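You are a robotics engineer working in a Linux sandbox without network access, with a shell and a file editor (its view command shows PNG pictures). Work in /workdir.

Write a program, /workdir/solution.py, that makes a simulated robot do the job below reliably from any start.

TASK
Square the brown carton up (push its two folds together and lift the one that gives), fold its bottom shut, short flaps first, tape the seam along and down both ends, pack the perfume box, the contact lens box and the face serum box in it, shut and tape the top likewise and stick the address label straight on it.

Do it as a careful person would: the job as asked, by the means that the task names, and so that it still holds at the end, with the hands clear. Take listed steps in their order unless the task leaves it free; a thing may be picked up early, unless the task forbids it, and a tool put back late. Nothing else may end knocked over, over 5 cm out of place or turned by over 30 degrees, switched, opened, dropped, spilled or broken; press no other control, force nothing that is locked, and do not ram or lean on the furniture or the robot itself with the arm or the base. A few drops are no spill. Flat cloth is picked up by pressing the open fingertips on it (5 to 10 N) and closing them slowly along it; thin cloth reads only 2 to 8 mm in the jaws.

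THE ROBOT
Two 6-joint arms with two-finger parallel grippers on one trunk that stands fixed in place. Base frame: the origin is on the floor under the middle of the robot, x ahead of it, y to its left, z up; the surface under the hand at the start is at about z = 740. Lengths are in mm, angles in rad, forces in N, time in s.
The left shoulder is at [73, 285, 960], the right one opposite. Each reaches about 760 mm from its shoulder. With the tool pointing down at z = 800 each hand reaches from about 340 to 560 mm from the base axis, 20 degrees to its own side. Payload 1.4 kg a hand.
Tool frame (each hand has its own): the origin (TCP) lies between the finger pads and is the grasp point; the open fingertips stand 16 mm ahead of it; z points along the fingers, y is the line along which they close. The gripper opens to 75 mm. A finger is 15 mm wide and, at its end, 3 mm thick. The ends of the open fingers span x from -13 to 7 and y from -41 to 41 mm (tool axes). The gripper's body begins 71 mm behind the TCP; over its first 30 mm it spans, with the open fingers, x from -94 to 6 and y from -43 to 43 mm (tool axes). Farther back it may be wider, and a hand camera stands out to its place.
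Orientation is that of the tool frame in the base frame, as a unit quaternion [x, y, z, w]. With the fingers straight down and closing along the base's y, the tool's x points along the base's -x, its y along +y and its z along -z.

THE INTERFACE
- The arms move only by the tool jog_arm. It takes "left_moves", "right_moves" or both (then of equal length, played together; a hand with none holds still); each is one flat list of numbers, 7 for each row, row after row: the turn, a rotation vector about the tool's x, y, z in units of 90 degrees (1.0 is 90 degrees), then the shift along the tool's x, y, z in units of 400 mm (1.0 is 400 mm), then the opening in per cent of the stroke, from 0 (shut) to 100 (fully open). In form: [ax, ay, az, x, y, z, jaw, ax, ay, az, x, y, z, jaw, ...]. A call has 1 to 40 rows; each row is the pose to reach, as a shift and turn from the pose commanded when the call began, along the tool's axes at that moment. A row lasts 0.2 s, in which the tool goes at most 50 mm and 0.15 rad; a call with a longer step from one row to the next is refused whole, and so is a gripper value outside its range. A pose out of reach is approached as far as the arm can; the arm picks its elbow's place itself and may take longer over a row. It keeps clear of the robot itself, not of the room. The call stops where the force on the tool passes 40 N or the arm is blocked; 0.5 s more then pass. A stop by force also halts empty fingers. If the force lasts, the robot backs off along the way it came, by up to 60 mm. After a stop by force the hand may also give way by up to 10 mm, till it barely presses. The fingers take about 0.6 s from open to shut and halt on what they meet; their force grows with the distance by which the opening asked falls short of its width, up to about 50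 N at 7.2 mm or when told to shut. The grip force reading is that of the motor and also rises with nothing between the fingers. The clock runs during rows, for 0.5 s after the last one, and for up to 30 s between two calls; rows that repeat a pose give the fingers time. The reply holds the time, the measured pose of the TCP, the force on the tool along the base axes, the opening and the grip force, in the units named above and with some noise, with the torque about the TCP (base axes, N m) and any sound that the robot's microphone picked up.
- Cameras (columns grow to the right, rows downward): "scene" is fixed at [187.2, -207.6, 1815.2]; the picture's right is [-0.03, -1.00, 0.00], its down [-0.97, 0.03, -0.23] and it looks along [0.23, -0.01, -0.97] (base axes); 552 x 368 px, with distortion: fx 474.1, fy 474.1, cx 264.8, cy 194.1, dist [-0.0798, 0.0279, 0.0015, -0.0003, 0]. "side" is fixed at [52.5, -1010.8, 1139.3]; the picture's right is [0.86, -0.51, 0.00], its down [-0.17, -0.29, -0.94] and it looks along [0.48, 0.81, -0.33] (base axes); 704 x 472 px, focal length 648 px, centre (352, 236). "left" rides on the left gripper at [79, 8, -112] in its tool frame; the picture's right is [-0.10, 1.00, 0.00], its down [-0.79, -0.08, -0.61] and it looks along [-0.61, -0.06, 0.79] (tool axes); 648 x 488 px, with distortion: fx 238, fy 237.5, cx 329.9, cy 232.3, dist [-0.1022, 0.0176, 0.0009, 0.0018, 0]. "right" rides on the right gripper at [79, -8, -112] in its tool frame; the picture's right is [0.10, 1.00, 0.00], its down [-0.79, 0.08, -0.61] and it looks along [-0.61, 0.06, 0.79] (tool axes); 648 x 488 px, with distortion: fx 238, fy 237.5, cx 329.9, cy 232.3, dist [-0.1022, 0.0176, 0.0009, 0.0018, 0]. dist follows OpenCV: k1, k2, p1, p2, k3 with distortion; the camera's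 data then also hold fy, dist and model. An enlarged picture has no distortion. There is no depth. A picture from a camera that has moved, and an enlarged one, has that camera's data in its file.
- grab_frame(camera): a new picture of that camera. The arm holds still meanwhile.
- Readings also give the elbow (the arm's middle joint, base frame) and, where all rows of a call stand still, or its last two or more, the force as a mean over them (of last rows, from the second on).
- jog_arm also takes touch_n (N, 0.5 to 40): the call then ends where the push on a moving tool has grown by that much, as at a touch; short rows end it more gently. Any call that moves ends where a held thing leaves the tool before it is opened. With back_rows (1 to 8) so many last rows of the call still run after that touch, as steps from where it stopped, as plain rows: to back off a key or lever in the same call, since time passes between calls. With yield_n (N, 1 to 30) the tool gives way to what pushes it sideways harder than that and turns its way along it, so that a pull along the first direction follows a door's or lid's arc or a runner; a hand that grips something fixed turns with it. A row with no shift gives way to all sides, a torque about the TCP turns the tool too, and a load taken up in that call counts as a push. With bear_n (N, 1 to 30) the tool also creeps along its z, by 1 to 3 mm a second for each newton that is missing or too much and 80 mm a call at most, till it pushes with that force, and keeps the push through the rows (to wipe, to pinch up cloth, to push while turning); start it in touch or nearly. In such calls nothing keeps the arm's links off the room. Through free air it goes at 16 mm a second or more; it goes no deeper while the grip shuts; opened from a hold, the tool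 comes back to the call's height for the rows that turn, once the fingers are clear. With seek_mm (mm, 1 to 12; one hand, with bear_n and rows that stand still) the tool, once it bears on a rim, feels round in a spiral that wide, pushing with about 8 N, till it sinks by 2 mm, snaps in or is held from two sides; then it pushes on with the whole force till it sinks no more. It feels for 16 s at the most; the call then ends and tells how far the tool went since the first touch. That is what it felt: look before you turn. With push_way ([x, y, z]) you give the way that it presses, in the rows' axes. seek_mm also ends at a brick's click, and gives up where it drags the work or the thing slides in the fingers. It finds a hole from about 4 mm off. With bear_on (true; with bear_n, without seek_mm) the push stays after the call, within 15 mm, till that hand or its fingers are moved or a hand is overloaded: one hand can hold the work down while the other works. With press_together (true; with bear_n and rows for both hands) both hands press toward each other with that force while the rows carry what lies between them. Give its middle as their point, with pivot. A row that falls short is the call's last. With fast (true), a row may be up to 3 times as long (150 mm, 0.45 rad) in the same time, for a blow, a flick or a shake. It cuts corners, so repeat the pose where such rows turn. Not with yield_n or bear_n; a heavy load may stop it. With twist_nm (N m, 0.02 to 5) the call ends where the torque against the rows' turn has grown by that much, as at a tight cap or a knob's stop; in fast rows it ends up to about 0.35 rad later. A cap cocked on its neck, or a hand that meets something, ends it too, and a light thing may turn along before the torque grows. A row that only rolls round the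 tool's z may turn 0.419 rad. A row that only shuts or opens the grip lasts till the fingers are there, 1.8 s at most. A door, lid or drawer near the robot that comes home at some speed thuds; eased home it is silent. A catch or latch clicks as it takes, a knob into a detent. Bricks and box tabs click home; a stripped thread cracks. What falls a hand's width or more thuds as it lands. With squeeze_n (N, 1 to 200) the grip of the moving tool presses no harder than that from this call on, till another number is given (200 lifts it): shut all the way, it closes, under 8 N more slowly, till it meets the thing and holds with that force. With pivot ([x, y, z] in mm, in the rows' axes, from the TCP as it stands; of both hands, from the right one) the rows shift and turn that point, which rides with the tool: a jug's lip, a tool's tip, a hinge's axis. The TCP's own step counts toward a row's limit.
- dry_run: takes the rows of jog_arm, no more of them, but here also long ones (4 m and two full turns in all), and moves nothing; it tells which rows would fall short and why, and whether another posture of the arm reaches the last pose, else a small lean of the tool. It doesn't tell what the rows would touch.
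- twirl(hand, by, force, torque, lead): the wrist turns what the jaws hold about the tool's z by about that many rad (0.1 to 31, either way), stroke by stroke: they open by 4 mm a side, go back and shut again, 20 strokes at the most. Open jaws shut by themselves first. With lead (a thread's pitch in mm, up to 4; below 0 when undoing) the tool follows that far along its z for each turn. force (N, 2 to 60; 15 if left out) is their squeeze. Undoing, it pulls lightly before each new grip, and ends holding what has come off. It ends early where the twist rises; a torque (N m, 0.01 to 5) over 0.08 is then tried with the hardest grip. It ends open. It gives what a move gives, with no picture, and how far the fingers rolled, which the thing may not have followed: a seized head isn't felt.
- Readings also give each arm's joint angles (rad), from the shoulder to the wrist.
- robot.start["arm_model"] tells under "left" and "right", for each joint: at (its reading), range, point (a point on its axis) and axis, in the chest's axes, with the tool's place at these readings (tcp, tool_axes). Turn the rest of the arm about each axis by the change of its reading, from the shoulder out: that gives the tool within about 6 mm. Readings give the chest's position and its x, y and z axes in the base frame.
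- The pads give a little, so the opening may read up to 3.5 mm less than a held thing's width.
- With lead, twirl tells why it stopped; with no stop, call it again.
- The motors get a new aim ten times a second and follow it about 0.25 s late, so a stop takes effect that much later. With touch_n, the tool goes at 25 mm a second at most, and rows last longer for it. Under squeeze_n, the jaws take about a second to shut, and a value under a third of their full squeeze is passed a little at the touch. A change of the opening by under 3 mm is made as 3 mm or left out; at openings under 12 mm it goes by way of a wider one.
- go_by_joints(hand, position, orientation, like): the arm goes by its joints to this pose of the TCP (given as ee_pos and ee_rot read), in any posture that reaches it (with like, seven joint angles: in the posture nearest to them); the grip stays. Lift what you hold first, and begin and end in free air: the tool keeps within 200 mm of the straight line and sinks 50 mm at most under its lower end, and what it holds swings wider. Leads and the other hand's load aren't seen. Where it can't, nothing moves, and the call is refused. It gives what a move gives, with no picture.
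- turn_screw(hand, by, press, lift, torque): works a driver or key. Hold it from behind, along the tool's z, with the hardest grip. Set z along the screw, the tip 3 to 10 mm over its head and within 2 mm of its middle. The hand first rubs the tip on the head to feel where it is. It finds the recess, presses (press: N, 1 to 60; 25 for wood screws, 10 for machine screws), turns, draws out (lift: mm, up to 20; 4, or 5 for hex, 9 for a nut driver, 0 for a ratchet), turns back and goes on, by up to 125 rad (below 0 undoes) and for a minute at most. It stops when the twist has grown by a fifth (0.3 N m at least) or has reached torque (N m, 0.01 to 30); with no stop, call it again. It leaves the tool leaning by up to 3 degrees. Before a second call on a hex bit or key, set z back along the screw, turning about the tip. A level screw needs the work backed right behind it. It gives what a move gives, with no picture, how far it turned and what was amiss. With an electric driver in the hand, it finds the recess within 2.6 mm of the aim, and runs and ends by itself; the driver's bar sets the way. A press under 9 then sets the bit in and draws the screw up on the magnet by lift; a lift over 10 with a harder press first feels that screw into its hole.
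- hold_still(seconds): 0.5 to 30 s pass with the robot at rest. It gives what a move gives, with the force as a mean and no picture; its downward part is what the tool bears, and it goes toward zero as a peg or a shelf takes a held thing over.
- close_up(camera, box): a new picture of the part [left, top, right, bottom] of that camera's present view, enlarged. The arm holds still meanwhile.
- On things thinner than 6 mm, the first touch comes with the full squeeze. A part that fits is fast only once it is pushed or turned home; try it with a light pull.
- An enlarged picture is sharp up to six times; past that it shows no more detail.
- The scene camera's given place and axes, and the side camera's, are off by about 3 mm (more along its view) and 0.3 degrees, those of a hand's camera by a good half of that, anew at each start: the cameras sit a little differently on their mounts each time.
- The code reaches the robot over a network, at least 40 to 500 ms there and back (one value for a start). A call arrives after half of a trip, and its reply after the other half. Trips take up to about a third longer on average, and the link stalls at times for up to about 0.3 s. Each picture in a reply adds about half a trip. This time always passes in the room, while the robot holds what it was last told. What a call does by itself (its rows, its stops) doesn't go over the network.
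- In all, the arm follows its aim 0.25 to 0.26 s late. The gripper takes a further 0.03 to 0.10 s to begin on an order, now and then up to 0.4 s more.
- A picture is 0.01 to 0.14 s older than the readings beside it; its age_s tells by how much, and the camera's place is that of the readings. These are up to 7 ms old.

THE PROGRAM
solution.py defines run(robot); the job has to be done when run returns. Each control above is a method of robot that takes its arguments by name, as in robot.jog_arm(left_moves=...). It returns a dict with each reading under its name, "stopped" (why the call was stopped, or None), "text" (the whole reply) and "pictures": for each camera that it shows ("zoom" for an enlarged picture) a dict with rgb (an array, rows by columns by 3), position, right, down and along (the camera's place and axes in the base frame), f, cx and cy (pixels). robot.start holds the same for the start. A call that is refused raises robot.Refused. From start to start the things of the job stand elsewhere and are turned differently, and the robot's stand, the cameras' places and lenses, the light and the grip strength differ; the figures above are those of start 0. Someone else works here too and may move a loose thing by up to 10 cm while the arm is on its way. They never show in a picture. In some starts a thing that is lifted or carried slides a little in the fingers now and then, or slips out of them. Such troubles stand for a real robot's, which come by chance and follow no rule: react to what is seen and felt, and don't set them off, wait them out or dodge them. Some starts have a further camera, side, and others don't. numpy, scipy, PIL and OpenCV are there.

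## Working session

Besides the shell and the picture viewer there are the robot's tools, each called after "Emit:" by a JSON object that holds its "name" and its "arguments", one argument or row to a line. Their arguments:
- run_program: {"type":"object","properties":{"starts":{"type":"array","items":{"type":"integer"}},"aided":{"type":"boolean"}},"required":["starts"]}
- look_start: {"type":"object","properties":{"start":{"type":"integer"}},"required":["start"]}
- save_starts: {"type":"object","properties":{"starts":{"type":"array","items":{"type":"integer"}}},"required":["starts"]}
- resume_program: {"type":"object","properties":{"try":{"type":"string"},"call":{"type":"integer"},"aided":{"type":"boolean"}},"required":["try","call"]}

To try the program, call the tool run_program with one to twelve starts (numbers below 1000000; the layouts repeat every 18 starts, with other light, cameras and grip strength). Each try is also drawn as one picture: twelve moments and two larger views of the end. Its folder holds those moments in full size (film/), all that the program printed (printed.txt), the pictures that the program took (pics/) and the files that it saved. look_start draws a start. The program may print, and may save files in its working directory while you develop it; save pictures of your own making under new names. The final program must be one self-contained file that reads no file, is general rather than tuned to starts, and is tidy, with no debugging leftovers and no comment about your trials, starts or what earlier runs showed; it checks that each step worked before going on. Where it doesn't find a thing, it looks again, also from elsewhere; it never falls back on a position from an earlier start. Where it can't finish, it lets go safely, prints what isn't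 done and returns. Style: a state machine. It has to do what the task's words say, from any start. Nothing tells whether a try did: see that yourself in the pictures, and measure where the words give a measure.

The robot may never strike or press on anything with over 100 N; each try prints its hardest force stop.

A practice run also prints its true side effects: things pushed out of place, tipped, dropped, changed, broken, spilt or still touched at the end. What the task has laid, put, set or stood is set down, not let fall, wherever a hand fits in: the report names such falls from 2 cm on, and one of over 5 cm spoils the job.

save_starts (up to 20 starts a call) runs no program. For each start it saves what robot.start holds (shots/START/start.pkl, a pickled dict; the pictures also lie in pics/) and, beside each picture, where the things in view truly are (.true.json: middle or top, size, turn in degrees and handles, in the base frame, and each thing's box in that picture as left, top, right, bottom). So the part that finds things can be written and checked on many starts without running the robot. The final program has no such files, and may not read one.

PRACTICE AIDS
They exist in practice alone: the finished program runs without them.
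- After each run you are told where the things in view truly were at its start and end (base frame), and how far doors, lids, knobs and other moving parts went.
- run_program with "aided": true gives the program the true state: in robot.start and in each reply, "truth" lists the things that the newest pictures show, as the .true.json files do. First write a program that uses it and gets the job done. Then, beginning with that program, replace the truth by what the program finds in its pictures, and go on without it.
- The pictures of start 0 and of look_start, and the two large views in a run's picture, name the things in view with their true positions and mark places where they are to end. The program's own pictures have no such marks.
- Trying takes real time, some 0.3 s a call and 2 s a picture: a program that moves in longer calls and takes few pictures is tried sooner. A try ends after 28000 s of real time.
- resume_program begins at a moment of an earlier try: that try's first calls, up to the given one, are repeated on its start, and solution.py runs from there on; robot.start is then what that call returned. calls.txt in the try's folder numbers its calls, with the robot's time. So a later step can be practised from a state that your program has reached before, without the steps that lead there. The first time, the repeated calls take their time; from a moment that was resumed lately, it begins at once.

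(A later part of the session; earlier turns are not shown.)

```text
truly, parts that move: brown carton front bottom flap turns from 90 (shut) to 0 (open) degrees: 0 at the start, -21.7 to 90.3 on the way, 90 at the end; brown carton left bottom flap turns from 90 (shut) to 0 (open) degrees: 0 at the start, 0 to 136.7 on the way, 89.7 at the end; brown carton back bottom flap turns from 90 (shut) to 0 (open) degrees: 0 at the start, -33.8 to 90.3 on the way, 90 at the end; brown carton right bottom flap turns from 90 (shut) to 0 (open) degrees: -0 at the start, -0 to 147.7 on the way, 89.7 at the end; brown carton left wall turns from 90 (shut) to 0 (open) degrees: 2 at the start, 2 to 135 on the way, 88.7 at the end; brown carton back wall turns from 90 (shut) to 0 (open) degrees: 178 at the start, 45 to 178 on the way, 91.3 at the end; brown carton right wall turns from 90 (shut) to 0 (open) degrees: 2 at the start, 2 to 135 on the way, 88.7 at the end; brown carton left top flap turns from 90 (shut) to 0 (open) degrees: 0 at the start, -1.4 to 137.6 on the way, 89.9 at the end
lay_ready: an arm fell short of its way
pack: the boxes in the carton leave no room

start 2005: the program ran to its end; ended at 1668 s after 940 calls; force stops 0; side effects: none; picture: runs/090_start2005/film.png
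truly, at the start (base frame, mm): brown carton middle [400.0, -65.0, 742.0], turned -90.0 degrees; perfume box middle [387.0, 112.0, 758.0], turned 179.0 degrees; brown carton inside top [355.0, -65.0, 818.0], turned -90.0 degrees; contact lens box middle [488.0, 273.0, 753.0], turned 177.0 degrees; face serum box middle [404.0, 296.0, 757.0], turned -89.0 degrees; address label middle [498.0, 150.0, 815.0], turned -90.0 degrees; brown carton left bottom flap middle [315.0, -35.0, 748.0], turned to 0.0 degrees (shut 90.0, open 0.0); brown carton front bottom flap middle [311.0, -65.0, 742.0], turned to 0.0 degrees (shut 90.0, open 0.0); brown carton left wall middle [400.0, -35.0, 748.0], turned to 2.0 degrees (shut 90.0, open 0.0); label feeder middle [531.0, 150.0, 777.0], turned -90.0 degrees; brown carton back bottom flap middle [311.0, -215.0, 751.0], turned to 0.0 degrees (shut 90.0, open 0.0); brown carton right bottom flap middle [315.0, -245.0, 744.0], turned to -0.0 degrees (shut 90.0, open 0.0); brown carton back wall middle [400.0, -215.0, 751.0], turned to 178.0 degrees (shut 90.0, open 0.0); brown carton left top flap middle [485.0, -35.0, 748.0], turned to 0.0 degrees (shut 90.0, open 0.0); brown carton front top flap middle [489.0, -65.0, 742.0], turned to 0.0 degrees (shut 90.0, open 0.0); brown carton right wall middle [400.0, -245.0, 744.0], turned to 2.0 degrees (shut 90.0, open 0.0)
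truly, at the end (base frame, mm): brown carton middle [414.0, -87.0, 792.0], turned -51.0 degrees; perfume box middle [363.0, -138.0, 765.0], turned -50.0 degrees; brown carton inside top [354.0, -135.0, 748.0], turned -51.0 degrees; contact lens box middle [317.0, -173.0, 760.0], turned -51.0 degrees; face serum box middle [405.0, -106.0, 764.0], turned -51.0 degrees; address label middle [328.0, -162.0, 845.0], turned -142.0 degrees; red tape gun middle [425.0, -476.0, 769.0], turned 11.0 degrees
truly, parts that move: brown carton left bottom flap turns from 90 (shut) to 0 (open) degrees: 0 at the start, 0 to 142.3 on the way, 89.7 at the end; brown carton front bottom flap turns from 90 (shut) to 0 (open) degrees: 0 at the start, -26.8 to 90.3 on the way, 90 at the end; brown carton left wall turns from 90 (shut) to 0 (open) degrees: 2 at the start, 2 to 135 on the way, 88.8 at the end; brown carton back bottom flap turns from 90 (shut) to 0 (open) degrees: 0 at the start, -15.9 to 90.3 on the way, 90 at the end; brown carton right bottom flap turns from 90 (shut) to 0 (open) degrees: -0 at the start, -0 to 144.9 on the way, 89.7 at the end; brown carton back wall turns from 90 (shut) to 0 (open) degrees: 178 at the start, 45 to 178 on the way, 91.2 at the end; brown carton left top flap turns from 90 (shut) to 0 (open) degrees: 0 at the start, -0.7 to 141.1 on the way, 89.9 at the end; brown carton front top flap turns from 90 (shut) to 0 (open) degrees: 0 at the start, -23.6 to 90.3 on the way, 90.2 at the end

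start 2006: the program ran to its end; ended at 1711 s after 912 calls; force stops 1, the hardest at 40 N; side effects: none; picture: runs/090_start2006/film.png
truly, at the start (base frame, mm): brown carton middle [340.0, -108.0, 742.0], turned -79.0 degrees; perfume box middle [357.0, 194.0, 758.0], turned 119.0 degrees; brown carton inside top [296.0, -117.0, 818.0], turned -79.0 degrees; contact lens box middle [272.0, 184.0, 753.0], turned 95.0 degrees; face serum box middle [526.0, 264.0, 757.0], turned -100.0 degrees; address label middle [535.0, 101.0, 815.0], turned -118.0 degrees; brown carton left bottom flap middle [251.0, -96.0, 748.0], turned to 0.0 degrees (shut 90.0, open 0.0); brown carton front bottom flap middle [253.0, -126.0, 742.0], turned to 0.0 degrees (shut 90.0, open 0.0); brown carton left wall middle [334.0, -79.0, 748.0], turned to 2.0 degrees (shut 90.0, open 0.0); brown carton left top flap middle [417.0, -62.0, 748.0], turned to 0.0 degrees (shut 90.0, open 0.0); label feeder middle [564.0, 86.0, 777.0], turned -118.0 degrees; brown carton back bottom flap middle [283.0, -273.0, 751.0], turned to 0.0 degrees (shut 90.0, open 0.0); brown carton front top flap middle [427.0, -91.0, 742.0], turned to 0.0 degrees (shut 90.0, open 0.0); brown carton back wall middle [370.0, -255.0, 751.0], turned to 178.0 degrees (shut 90.0, open 0.0); brown carton right bottom flap middle [293.0, -302.0, 744.0], turned to -0.0 degrees (shut 90.0, open 0.0); brown carton right wall middle [376.0, -285.0, 744.0], turned to 2.0 degrees (shut 90.0, open 0.0)
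truly, at the end (base frame, mm): brown carton middle [421.0, -96.0, 792.0], turned -52.0 degrees; perfume box middle [375.0, -145.0, 765.0], turned -54.0 degrees; brown carton inside top [360.0, -143.0, 748.0], turned -52.0 degrees; contact lens box middle [322.0, -180.0, 760.0], turned 128.0 degrees; face serum box middle [411.0, -116.0, 764.0], turned -52.0 degrees; address label middle [337.0, -165.0, 845.0], turned -141.0 degrees; red tape gun middle [455.0, -495.0, 769.0], turned 32.0 degrees
truly, parts that move: brown carton left bottom flap turns from 90 (shut) to 0 (open) degrees: 0 at the start, 0 to 141.8 on the way, 89.7 at the end; brown carton front bottom flap turns from 90 (shut) to 0 (open) degrees: 0 at the start, -24.9 to 90.3 on the way, 90 at the end; brown carton left wall turns from 90 (shut) to 0 (open) degrees: 2 at the start, 2 to 134.6 on the way, 88.3 at the end; brown carton left top flap turns from 90 (shut) to 0 (open) degrees: 0 at the start, 0 to 142.6 on the way, 90 at the end; brown carton back bottom flap turns from 90 (shut) to 0 (open) degrees: 0 at the start, -14.1 to 90.3 on the way, 90 at the end; brown carton front top flap turns from 90 (shut) to 0 (open) degrees: 0 at the start, -22.2 to 90.3 on the way, 90.2 at the end; brown carton back wall turns from 90 (shut) to 0 (open) degrees: 178 at the start, 45.4 to 178 on the way, 91.7 at the end; brown carton right bottom flap turns from 90 (shut) to 0 (open) degrees: -0 at the start, -0 to 144.4 on the way, 89.7 at the end
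pack: stopped in row 1 (left hand): the force on the tool passed its limit at 40 N (the readings are from after the stop)
pack: no room to move the contact lens box

start 2008: the program ran to its end; ended at 2022 s after 1012 calls; force stops 0; side effects: none; picture: runs/090_start2008/film.png
truly, at the start (base frame, mm): brown carton middle [389.0, -74.0, 742.0], turned -124.0 degrees; perfume box middle [240.0, 118.0, 758.0], turned 168.0 degrees; brown carton inside top [353.0, -49.0, 818.0], turned -124.0 degrees; contact lens box middle [336.0, 159.0, 753.0], turned -84.0 degrees; face serum box middle [448.0, 312.0, 757.0], turned 167.0 degrees; address label middle [482.0, 176.0, 815.0], turned -94.0 degrees; brown carton front bottom flap middle [316.0, -24.0, 742.0], turned to 0.0 degrees (shut 90.0, open 0.0); brown carton left bottom flap middle [336.0, -1.0, 748.0], turned to 0.0 degrees (shut 90.0, open 0.0); brown carton back bottom flap middle [231.0, -148.0, 751.0], turned to 0.0 degrees (shut 90.0, open 0.0); brown carton right bottom flap middle [218.0, -175.0, 744.0], turned to -0.0 degrees (shut 90.0, open 0.0); brown carton left wall middle [407.0, -49.0, 748.0], turned to 2.0 degrees (shut 90.0, open 0.0); brown carton back wall middle [305.0, -198.0, 751.0], turned to 178.0 degrees (shut 90.0, open 0.0); brown carton right wall middle [288.0, -223.0, 744.0], turned to 2.0 degrees (shut 90.0, open 0.0); brown carton left top flap middle [477.0, -97.0, 748.0], turned to 0.0 degrees (shut 90.0, open 0.0); brown carton front top flap middle [463.0, -124.0, 742.0], turned to 0.0 degrees (shut 90.0, open 0.0); brown carton back top flap middle [378.0, -248.0, 751.0], turned to 0.0 degrees (shut 90.0, open 0.0)
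truly, at the end (base frame, mm): brown carton middle [422.0, -88.0, 792.0], turned -52.0 degrees; perfume box middle [380.0, -136.0, 764.0], turned -54.0 degrees; brown carton inside top [361.0, -135.0, 748.0], turned -52.0 degrees; contact lens box middle [324.0, -172.0, 760.0], turned 128.0 degrees; face serum box middle [409.0, -104.0, 764.0], turned -51.0 degrees; address label middle [336.0, -162.0, 845.0], turned -143.0 degrees; red tape gun middle [375.0, -426.0, 769.0], turned 0.0 degrees
truly, parts that move: brown carton front bottom flap turns from 90 (shut) to 0 (open) degrees: 0 at the start, -25.1 to 90.3 on the way, 90 at the end; brown carton left bottom flap turns from 90 (shut) to 0 (open) degrees: 0 at the start, 0 to 142.7 on the way, 89.7 at the end; brown carton back bottom flap turns from 90 (shut) to 0 (open) degrees: 0 at the start, -17.9 to 90.3 on the way, 90 at the end; brown carton right bottom flap turns from 90 (shut) to 0 (open) degrees: -0 at the start, -0 to 142.6 on the way, 89.7 at the end; brown carton left wall turns from 90 (shut) to 0 (open) degrees: 2 at the start, 2 to 135 on the way, 90 at the end; brown carton back wall turns from 90 (shut) to 0 (open) degrees: 178 at the start, 45 to 178 on the way, 90 at the end; brown carton right wall turns from 90 (shut) to 0 (open) degrees: 2 at the start, 2 to 135 on the way, 90 at the end; brown carton left top flap turns from 90 (shut) to 0 (open) degrees: 0 at the start, 0 to 142.3 on the way, 89.9 at the end
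pack: stopped in row 6 (left hand): the held thing left the tool

start 2013: the program ran to its end; ended at 1672 s after 1062 calls; force stops 0; side effects: none; picture: runs/090_start2013/film.png
truly, at the start (base frame, mm): brown carton middle [387.0, -120.0, 742.0], turned -83.0 degrees; perfume box middle [371.0, 71.0, 758.0], turned -76.0 degrees; brown carton inside top [342.0, -126.0, 818.0], turned -83.0 degrees; contact lens box middle [436.0, 280.0, 753.0], turned -6.0 degrees; face serum box middle [272.0, 127.0, 757.0], turned -149.0 degrees; address label middle [519.0, 78.0, 815.0], turned -68.0 degrees; brown carton left bottom flap middle [299.0, -100.0, 748.0], turned to 0.0 degrees (shut 90.0, open 0.0); brown carton front bottom flap middle [299.0, -131.0, 742.0], turned to 0.0 degrees (shut 90.0, open 0.0); brown carton left wall middle [383.0, -90.0, 748.0], turned to 2.0 degrees (shut 90.0, open 0.0); brown carton back bottom flap middle [316.0, -280.0, 751.0], turned to 0.0 degrees (shut 90.0, open 0.0); brown carton left top flap middle [467.0, -80.0, 748.0], turned to 0.0 degrees (shut 90.0, open 0.0); brown carton front top flap middle [475.0, -110.0, 742.0], turned to 0.0 degrees (shut 90.0, open 0.0); brown carton back wall middle [405.0, -269.0, 751.0], turned to 178.0 degrees (shut 90.0, open 0.0); brown carton back top flap middle [493.0, -258.0, 751.0], turned to 0.0 degrees (shut 90.0, open 0.0); label feeder middle [550.0, 91.0, 777.0], turned -68.0 degrees
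truly, at the end (base frame, mm): brown carton middle [454.0, -220.0, 792.0], turned -62.0 degrees; perfume box middle [397.0, -256.0, 765.0], turned -61.0 degrees; brown carton inside top [386.0, -256.0, 748.0], turned -62.0 degrees; contact lens box middle [341.0, -285.0, 760.0], turned 118.0 degrees; face serum box middle [440.0, -237.0, 764.0], turned -62.0 degrees; address label middle [362.0, -281.0, 845.0], turned -151.0 degrees; red tape gun middle [411.0, -521.0, 769.0], turned 7.0 degrees; brown carton back wall middle [319.0, -294.0, 792.0], turned to 91.0 degrees (shut 90.0, open 0.0); brown carton back top flap middle [353.0, -276.0, 843.0], turned to 90.2 degrees (shut 90.0, open 0.0); brown carton right top flap middle [418.0, -318.0, 839.0], turned to 89.9 degrees (shut 90.0, open 0.0); brown carton right wall middle [436.0, -351.0, 792.0], turned to 89.0 degrees (shut 90.0, open 0.0); brown carton back bottom flap middle [353.0, -276.0, 742.0], turned to 90.0 degrees (shut 90.0, open 0.0)
truly, parts that move: brown carton left bottom flap turns from 90 (shut) to 0 (open) degrees: 0 at the start, 0 to 140.6 on the way, 89.7 at the end; brown carton front bottom flap turns from 90 (shut) to 0 (open) degrees: 0 at the start, -26.9 to 90.3 on the way, 90 at the end; brown carton left wall turns from 90 (shut) to 0 (open) degrees: 2 at the start, 2 to 133.1 on the way, 89 at the end; brown carton back bottom flap turns from 90 (shut) to 0 (open) degrees: 0 at the start, -17.3 to 90.3 on the way, 90 at the end; brown carton left top flap turns from 90 (shut) to 0 (open) degrees: 0 at the start, 0 to 141.9 on the way, 89.9 at the end; brown carton front top flap turns from 90 (shut) to 0 (open) degrees: 0 at the start, -23.9 to 90.3 on the way, 90.2 at the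 end; brown carton back wall turns from 90 (shut) to 0 (open) degrees: 178 at the start, 46.9 to 178 on the way, 91 at the end; brown carton back top flap turns from 90 (shut) to 0 (open) degrees: 0 at the start, -22.8 to 90.3 on the way, 90.2 at the end
clear_table: the perfume box isn't where it was
pack: stopped in row 7 (left hand): the held thing left the tool
pack: stopped in row 7 (left hand): the held thing left the tool

start 2014: the program ran to its end; ended at 1974 s after 947 calls; force stops 0; side effects: none; picture: runs/090_start2014/film.png
truly, at the start (base frame, mm): brown carton middle [394.0, -113.0, 742.0], turned -83.0 degrees; perfume box middle [370.0, 85.0, 758.0], turned 8.0 degrees; brown carton inside top [350.0, -119.0, 818.0], turned -83.0 degrees; contact lens box middle [348.0, 194.0, 753.0], turned -10.0 degrees; face serum box middle [486.0, 309.0, 757.0], turned -114.0 degrees; address label middle [542.0, 134.0, 815.0], turned -70.0 degrees; brown carton left bottom flap middle [306.0, -94.0, 748.0], turned to 0.0 degrees (shut 90.0, open 0.0); brown carton front bottom flap middle [306.0, -124.0, 742.0], turned to 0.0 degrees (shut 90.0, open 0.0); brown carton left wall middle [390.0, -83.0, 748.0], turned to 2.0 degrees (shut 90.0, open 0.0); brown carton left top flap middle [475.0, -73.0, 748.0], turned to 0.0 degrees (shut 90.0, open 0.0); brown carton front top flap middle [482.0, -102.0, 742.0], turned to 0.0 degrees (shut 90.0, open 0.0); brown carton back bottom flap middle [324.0, -273.0, 751.0], turned to 0.0 degrees (shut 90.0, open 0.0); brown carton back wall middle [412.0, -262.0, 751.0], turned to 178.0 degrees (shut 90.0, open 0.0); brown carton right bottom flap middle [332.0, -302.0, 744.0],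 turned to -0.0 degrees (shut 90.0, open 0.0); brown carton right wall middle [416.0, -292.0, 744.0], turned to 2.0 degrees (shut 90.0, open 0.0); brown carton back top flap middle [501.0, -251.0, 751.0], turned to 0.0 degrees (shut 90.0, open 0.0)
truly, at the end (base frame, mm): brown carton middle [417.0, -96.0, 792.0], turned -53.0 degrees; perfume box middle [366.0, -142.0, 765.0], turned 127.0 degrees; brown carton inside top [356.0, -142.0, 748.0], turned -53.0 degrees; contact lens box middle [320.0, -183.0, 760.0], turned 128.0 degrees; face serum box middle [403.0, -114.0, 764.0], turned 127.0 degrees; address label middle [325.0, -165.0, 845.0], turned -143.0 degrees; red tape gun middle [464.0, -448.0, 769.0], turned 30.0 degrees
truly, parts that move: brown carton left bottom flap turns from 90 (shut) to 0 (open) degrees: 0 at the start, 0 to 139.6 on the way, 89.7 at the end; brown carton front bottom flap turns from 90 (shut) to 0 (open) degrees: 0 at the start, -26.5 to 90.3 on the way, 90 at the end; brown carton left wall turns from 90 (shut) to 0 (open) degrees: 2 at the start, 2 to 135 on the way, 88.8 at the end; brown carton left top flap turns from 90 (shut) to 0 (open) degrees: 0 at the start, -0.5 to 141.5 on the way, 89.9 at the end; brown carton front top flap turns from 90 (shut) to 0 (open) degrees: 0 at the start, -36.5 to 90.2 on the way, 90.1 at the end; brown carton back bottom flap turns from 90 (shut) to 0 (open) degrees: 0 at the start, -14.5 to 90.3 on the way, 90 at the end; brown carton back wall turns from 90 (shut) to 0 (open) degrees: 178 at the start, 45 to 178 on the way, 91.2 at the end; brown carton right bottom flap turns from 90 (shut) to 0 (open) degrees: -0 at the start, -0 to 146.3 on the way, 89.7 at the end
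pack: stopped in row 7 (left hand): the held thing left the tool
```

```bash
cd /workdir && ls && wc -l dev/*.py && ls runs | tail -15
```

```text
__pycache__
dev
log.txt
mk.sh
pics
runs
shots
solution.py
start0
sub.py
v.py
   307 dev/arms.py
    62 dev/body.py
   231 dev/cam.py
    97 dev/carton.py
   122 dev/eyes.py
    70 dev/fake.py
    37 dev/flat.py
   199 dev/fold.py
   153 dev/gun.py
   602 dev/job.py
   131 dev/kin.py
    50 dev/lab.py
   122 dev/label.py
     1 dev/main.py
    88 dev/moves.py
   155 dev/pack.py
    85 dev/rig.py
   157 dev/sight.py
   191 dev/square.py
   181 dev/tape.py
    93 dev/things.py
   169 dev/turn.py
  3303 total
089_start67
089_start69
089_start89
090_start1008
090_start1011
090_start1020
090_start1025
090_start2000
090_start2002
090_start2003
090_start2005
090_start2006
090_start2008
090_start2013
090_start2014
```

```bash
cd /workdir && cut -c1-220 runs/090_start2002/log.txt | grep -v '^TEXT' | head -120; ls runs/090_start2002 | head -80
```

```text
find_flat n=0 t=0 cpu=0
  . flat [403.9 -62. ] 0.03 0.61
calibrate n=5 t=8 cpu=1
  . flat [403.9 -62.1] 0.06 0.54
  . calibrated left 7 [1.2 1.3 2.6 2.  1.1 1.4 1.8] 0.08
calibrate n=23 t=43 cpu=3
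  . flat [403.9 -62.2] 0.04 0.56
  . calibrated right 7 [1.7 2.3 1.3 2.  1.4 1.4 2.8] 0.1
calibrate n=41 t=77 cpu=5
clear_table n=52 t=77 cpu=7
  . aside perfume box left [10  0  1  0] [280. 215.] 3.3
  . good perfume box [-0.7  2.7] [44. 23. 18.] 1.0 1.0 1.0
  . good perfume box [0.4 0.6] [44. 23. 18.] 0.99 1.0 1.0
  . good perfume box [-0.2  0.6] [44. 23. 18.] 0.86 1.0 1.0
  . gripped 46.2
clear_table n=75 t=129 cpu=8
  . gun goal 18.0 [ 0. -6.] 6
  . gun [ 425.5 -472.4  741.5] 0.66 1.0
  . gun [ 427.7 -472.2  740.3] 0.62 1.0
lay_ready n=97 t=163 cpu=9
  . flat [403.9 -62.1] 0.08 0.55
  . place 320 -183 L yaw 0 skew 2 [0 0 0 0] 6.4
  . slid [-4.1  0.2 -2. ] [-2.2 -0.7  4.2]
lay_ready n=122 t=207 cpu=16
  . flat [ 321.6 -106.3] -0.17 0.41
square n=127 t=216 cpu=17
  . touch [-114.9  -22.7    0.1] [265.5 -19.4   4.6]
  . pushed 9.3 19 [-113.4  -22.2    2.6] [235.  -20.6  11.4] 21.1
  . fold 35 [150.8  32.3] [13.2  3.6  1.1]
  . fold 95 [149.3  95.3] [ 2.2 -0.8  7.8]
  . fold 136 [151.9 134.8] [ 9.3 -1.3 20.2]
  . seen 326 -90 L yaw 1 skew 93 [0 0 0 0] 0.94
stand_up n=178 t=309 cpu=20
  . place 380 -140 S yaw -8 skew 93 [0 0 0 0] 4
  . by flap left [30 55 40  1] 10
  . carried [ 0.  -2.   3.1]
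  . down [ 0.7 -3.1  5.3] [ 6.7 -3.1  7.1]
  . seen 379 -134 S yaw -8 skew 82 [ 1  1 -1  1] 0.94
stand_up n=189 t=346 cpu=27
  . pinch left 2.9 [ 0.1  1.3 -2.2]
  . splayed [-15.3   6.1  -2.8] [17.9  0.3  5. ]
  . short 30 [ 0.8 -5.5 -3.1] [-0.3  5.1 -2.7] 5.8
  . short 45 [-0.7 -5.3 -3. ] [ 0.1  3.4 -0.4] 3.4
  . short 65 [-1.8 -4.5 -1. ] [ 0.1  3.8 -3.2] 4.9
  . short 90 [-5.8 -3.2  0.6] [ 1.1  3.  -3.3] 4.6
  . short 120 [-4.8  2.7  2. ] [ 1.4 -0.7 -2.2] 2.7
  . short 150.0 [-2.6  5.4  1.6] [ 0.9 -2.4 -1.7] 3.1
  . seen 376 -125 S yaw -7 skew 89 [ -5  87 -11   1] 0.92
fold_shorts n=216 t=424 cpu=31
  . pinch right 2.9 [ 1.8 -0.6 -0.6]
  . short 30 [-1.7  6.7 -0.5] [-0.8 -5.7 -3.8] 6.9
  . short 45 [-2.1  6.2  0.4] [-0.5 -6.2 -4.9] 7.9
  . short 65 [-3.8  5.5  1.5] [ 0.  -4.3 -4.1] 6.0
  . short 90 [-7.2  4.3  3. ] [ 1.3 -3.9 -5.2] 6.7
  . short 120 [-8.5  0.3  4.9] [ 1.8 -0.5 -4. ] 4.4
  . short 150.0 [-4.6 -6.1  3.9] [ 1.3  2.3 -2.8] 3.8
  . seen 374 -125 S yaw -7 skew 88 [ -5  87 -12  87] 0.93
fold_shorts n=238 t=487 cpu=35
  . pinch left 2.7 [-0.2 -0.1 -0.3]
  . long 12 [ 2.1 -0.2  2.1] [2.4 0.1 2.3]
  . long 24 [ 4.8 -1.9  4.9] [ 2.8 -1.6  3.4]
  . long 36 [ 4.1 -3.   4.6] [-0.5 -1.3  0.7]
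  . long 48 [ 2.9 -0.8  3.9] [-0.7  1.9  0.1]
  . long 60 [ 1.9 -0.6  4. ] [-0.4 -0.1  0.6]
  . long 70 [0.6 0.1 3.5] [-0.8  0.4 -0.2]
  . long 78.0 [ 1.1 -0.8  3.2] [ 0.4 -0.7 -0.2]
  . long 78.0 [ 1.7 -1.5  2.9] [ 0.6 -0.7 -0.2]
  . seen 369 -121 S yaw -7 skew 90 [ 44  87 -12  87] 0.92
fold_longs n=260 t=538 cpu=38
  . pinch left 2.9 [-0.1  0.7  1.5]
  . long 12 [-0.4  0.6  2.7] [-0.4 -0.1  1.4]
  . long 24 [-1.3 -0.3  3.5] [-0.9 -0.8  0.9]
  . long 36 [-2.1 -1.2  4.5] [-0.7 -0.8  1.1]
  . long 48 [-2.7 -1.4  5. ] [-0.5 -0.1  0.5]
  . long 60 [-3.7 -1.6  4.2] [-1.  -0.2 -0.6]
  . long 70 [-3.4 -1.5  3.2] [ 0.2  0.1 -0.9]
  . long 78.0 [-1.6 -1.9  2. ] [ 1.7 -0.5 -1.1]
  . long 78.0 [-0.7 -1.   1. ] [ 0.9  0.9 -1. ]
  . seen 366 -121 S yaw -7 skew 90 [42 87 46 87] 0.94
fold_longs n=282 t=590 cpu=41
  . place 365 -200 S yaw 38 skew 90 [42 87 46 87] -2.0
  . carry [0] 0 [-1.   1.7  0.4] [-0.3  1.1  0.4]
  . carry [0] 14.0 [-1.  -1.3  1.1] [-2.1  3.8  0.6]
  . carry [1] 14.0 [-1.3 -1.  -0.9] [-2.3  4.1 -0.9]
  . carry [2, 3] 14.0 [-0.1 -3.3  3.5] [-1.8  5.4 -0.2]
  . carry range(4, 5) 14.0 [ 2.5 -3.6  5.4] [-0.8  5.1  0.5]
  . carry [-1] 0 [0.7 0.6 0.2] [ 1.4  1.  -0.4]
  . carry [-1] 0 [-0.1  0.4 -2.5] [1.5 0.  0.4]
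  . seen 363 -197 S yaw 39 skew 90 [43 87 42 87] 0.87
  . gun [ 421.4 -477.1  737.8] 0.83 1.0
  . gun [ 420.5 -477.7  738.6] 0.61 1.0
  . grip [ 0.   0.6  0.  -0.5  1.3  1.7]
!! tape the carton has been moved ['lay', 'travel', 'guard'] 321
  . TROUBLE tape the carton has been moved
  . seen 348 -195 S yaw 37 skew 88 [45 87 41 87] 0.88
tape n=342 t=696 cpu=53
  . place 365 -200 S yaw 38 skew 88 [45 87 41 87] -2.0
  . carry [0] 0 [ 0.6 -0.   0.3] [-1.1 -0.5 -1.3]
  . carry [0] 14.0 [ 1.6 -4.2  5.5] [0.2 4.  0.8]
  . carry [1] 14.0 [ 1.3 -5.5  3.1] [ 1.9  3.1 -2.3]
  . carry [2, 3] 14.0 [ 0.7 -4.   4.6] [1.3 4.5 0.4]
  . carry range(4, 5) 14.0 [ 0.4 -3.   4.9] [0.9 5.5 0.6]
  . carry [-1] 0 [-0.8 -0.2 -0.1] [0.7 0.4 1. ]
  . carry [-1] 0 [-0.2  1.  -2.7] [2.5 0.4 0.4]
  . seen 363 -197 S yaw 39 skew 88 [45 87 42 87] 0.87
  . gun [ 420.7 -481.   737.6] 0.82 1.0
  . gun [ 420.2 -480.9  738.5] 0.61 1.0
  . grip [ 0.   0.2  0.  -0.8  0.7  1.5]
!! tape the carton has been moved ['lay', 'travel', 'guard'] 381
  . TROUBLE tape the carton has been moved
  . seen 400 -160 S yaw 57 skew 88 [45 87 42 87] 0.88
  . seen 400 -160 S yaw 57 skew 88 [45 87 42 87] 0.88
tape n=403 t=805 cpu=66
  . place 365 -200 S yaw 38 skew 88 [45 87 42 87] -2.0
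!! tape no room to carry the carton ['bring', 'carry_to', 'carry', 'need'] 403
  . TROUBLE tape no room to carry the carton
  . seen 400 -160 S yaw 57 skew 88 [45 87 42 87] 0.88
tape n=413 t=829 cpu=81
  . place 365 -200 S yaw 38 skew 88 [45 87 42 87] -2.0
!! tape no room to carry the carton ['bring', 'carry_to', 'carry', 'need'] 413
calibrate_23.ck
calibrate_41.ck
calibrate_5.ck
calls.txt
clear_table_52.ck
clear_table_75.ck
film
film.png
find_flat_0.ck
fold_longs_260.ck
fold_longs_282.ck
fold_shorts_216.ck
fold_shorts_238.ck
lay_ready_122.ck
lay_ready_97.ck
log.txt
pics
printed.txt
see001.pkl
see002.pkl
see003.pkl
see004.pkl
see005.pkl
see006.pkl
see007.pkl
see010.pkl
see011.pkl
see014.pkl
see015.pkl
see016.pkl
see017.pkl
see018.pkl
solution.py
square_127.ck
stand_up_178.ck
stand_up_189.ck
tape_342.ck
tape_403.ck
tape_413.ck
tape_423.ck
tape_433.ck
tape_443.ck
v001_see.png
v002_see.png
v003_see.png
v004_see.png
v005_see.png
v006_see.png
v007_see.png
v008_trouble.png
v009_trouble.png
v010_see.png
v011_see.png
v012_trouble.png
v013_trouble.png
v014_see.png
v015_see.png
v016_see.png
v017_see.png
v018_see.png
v019_end.png
v020_end.png
```

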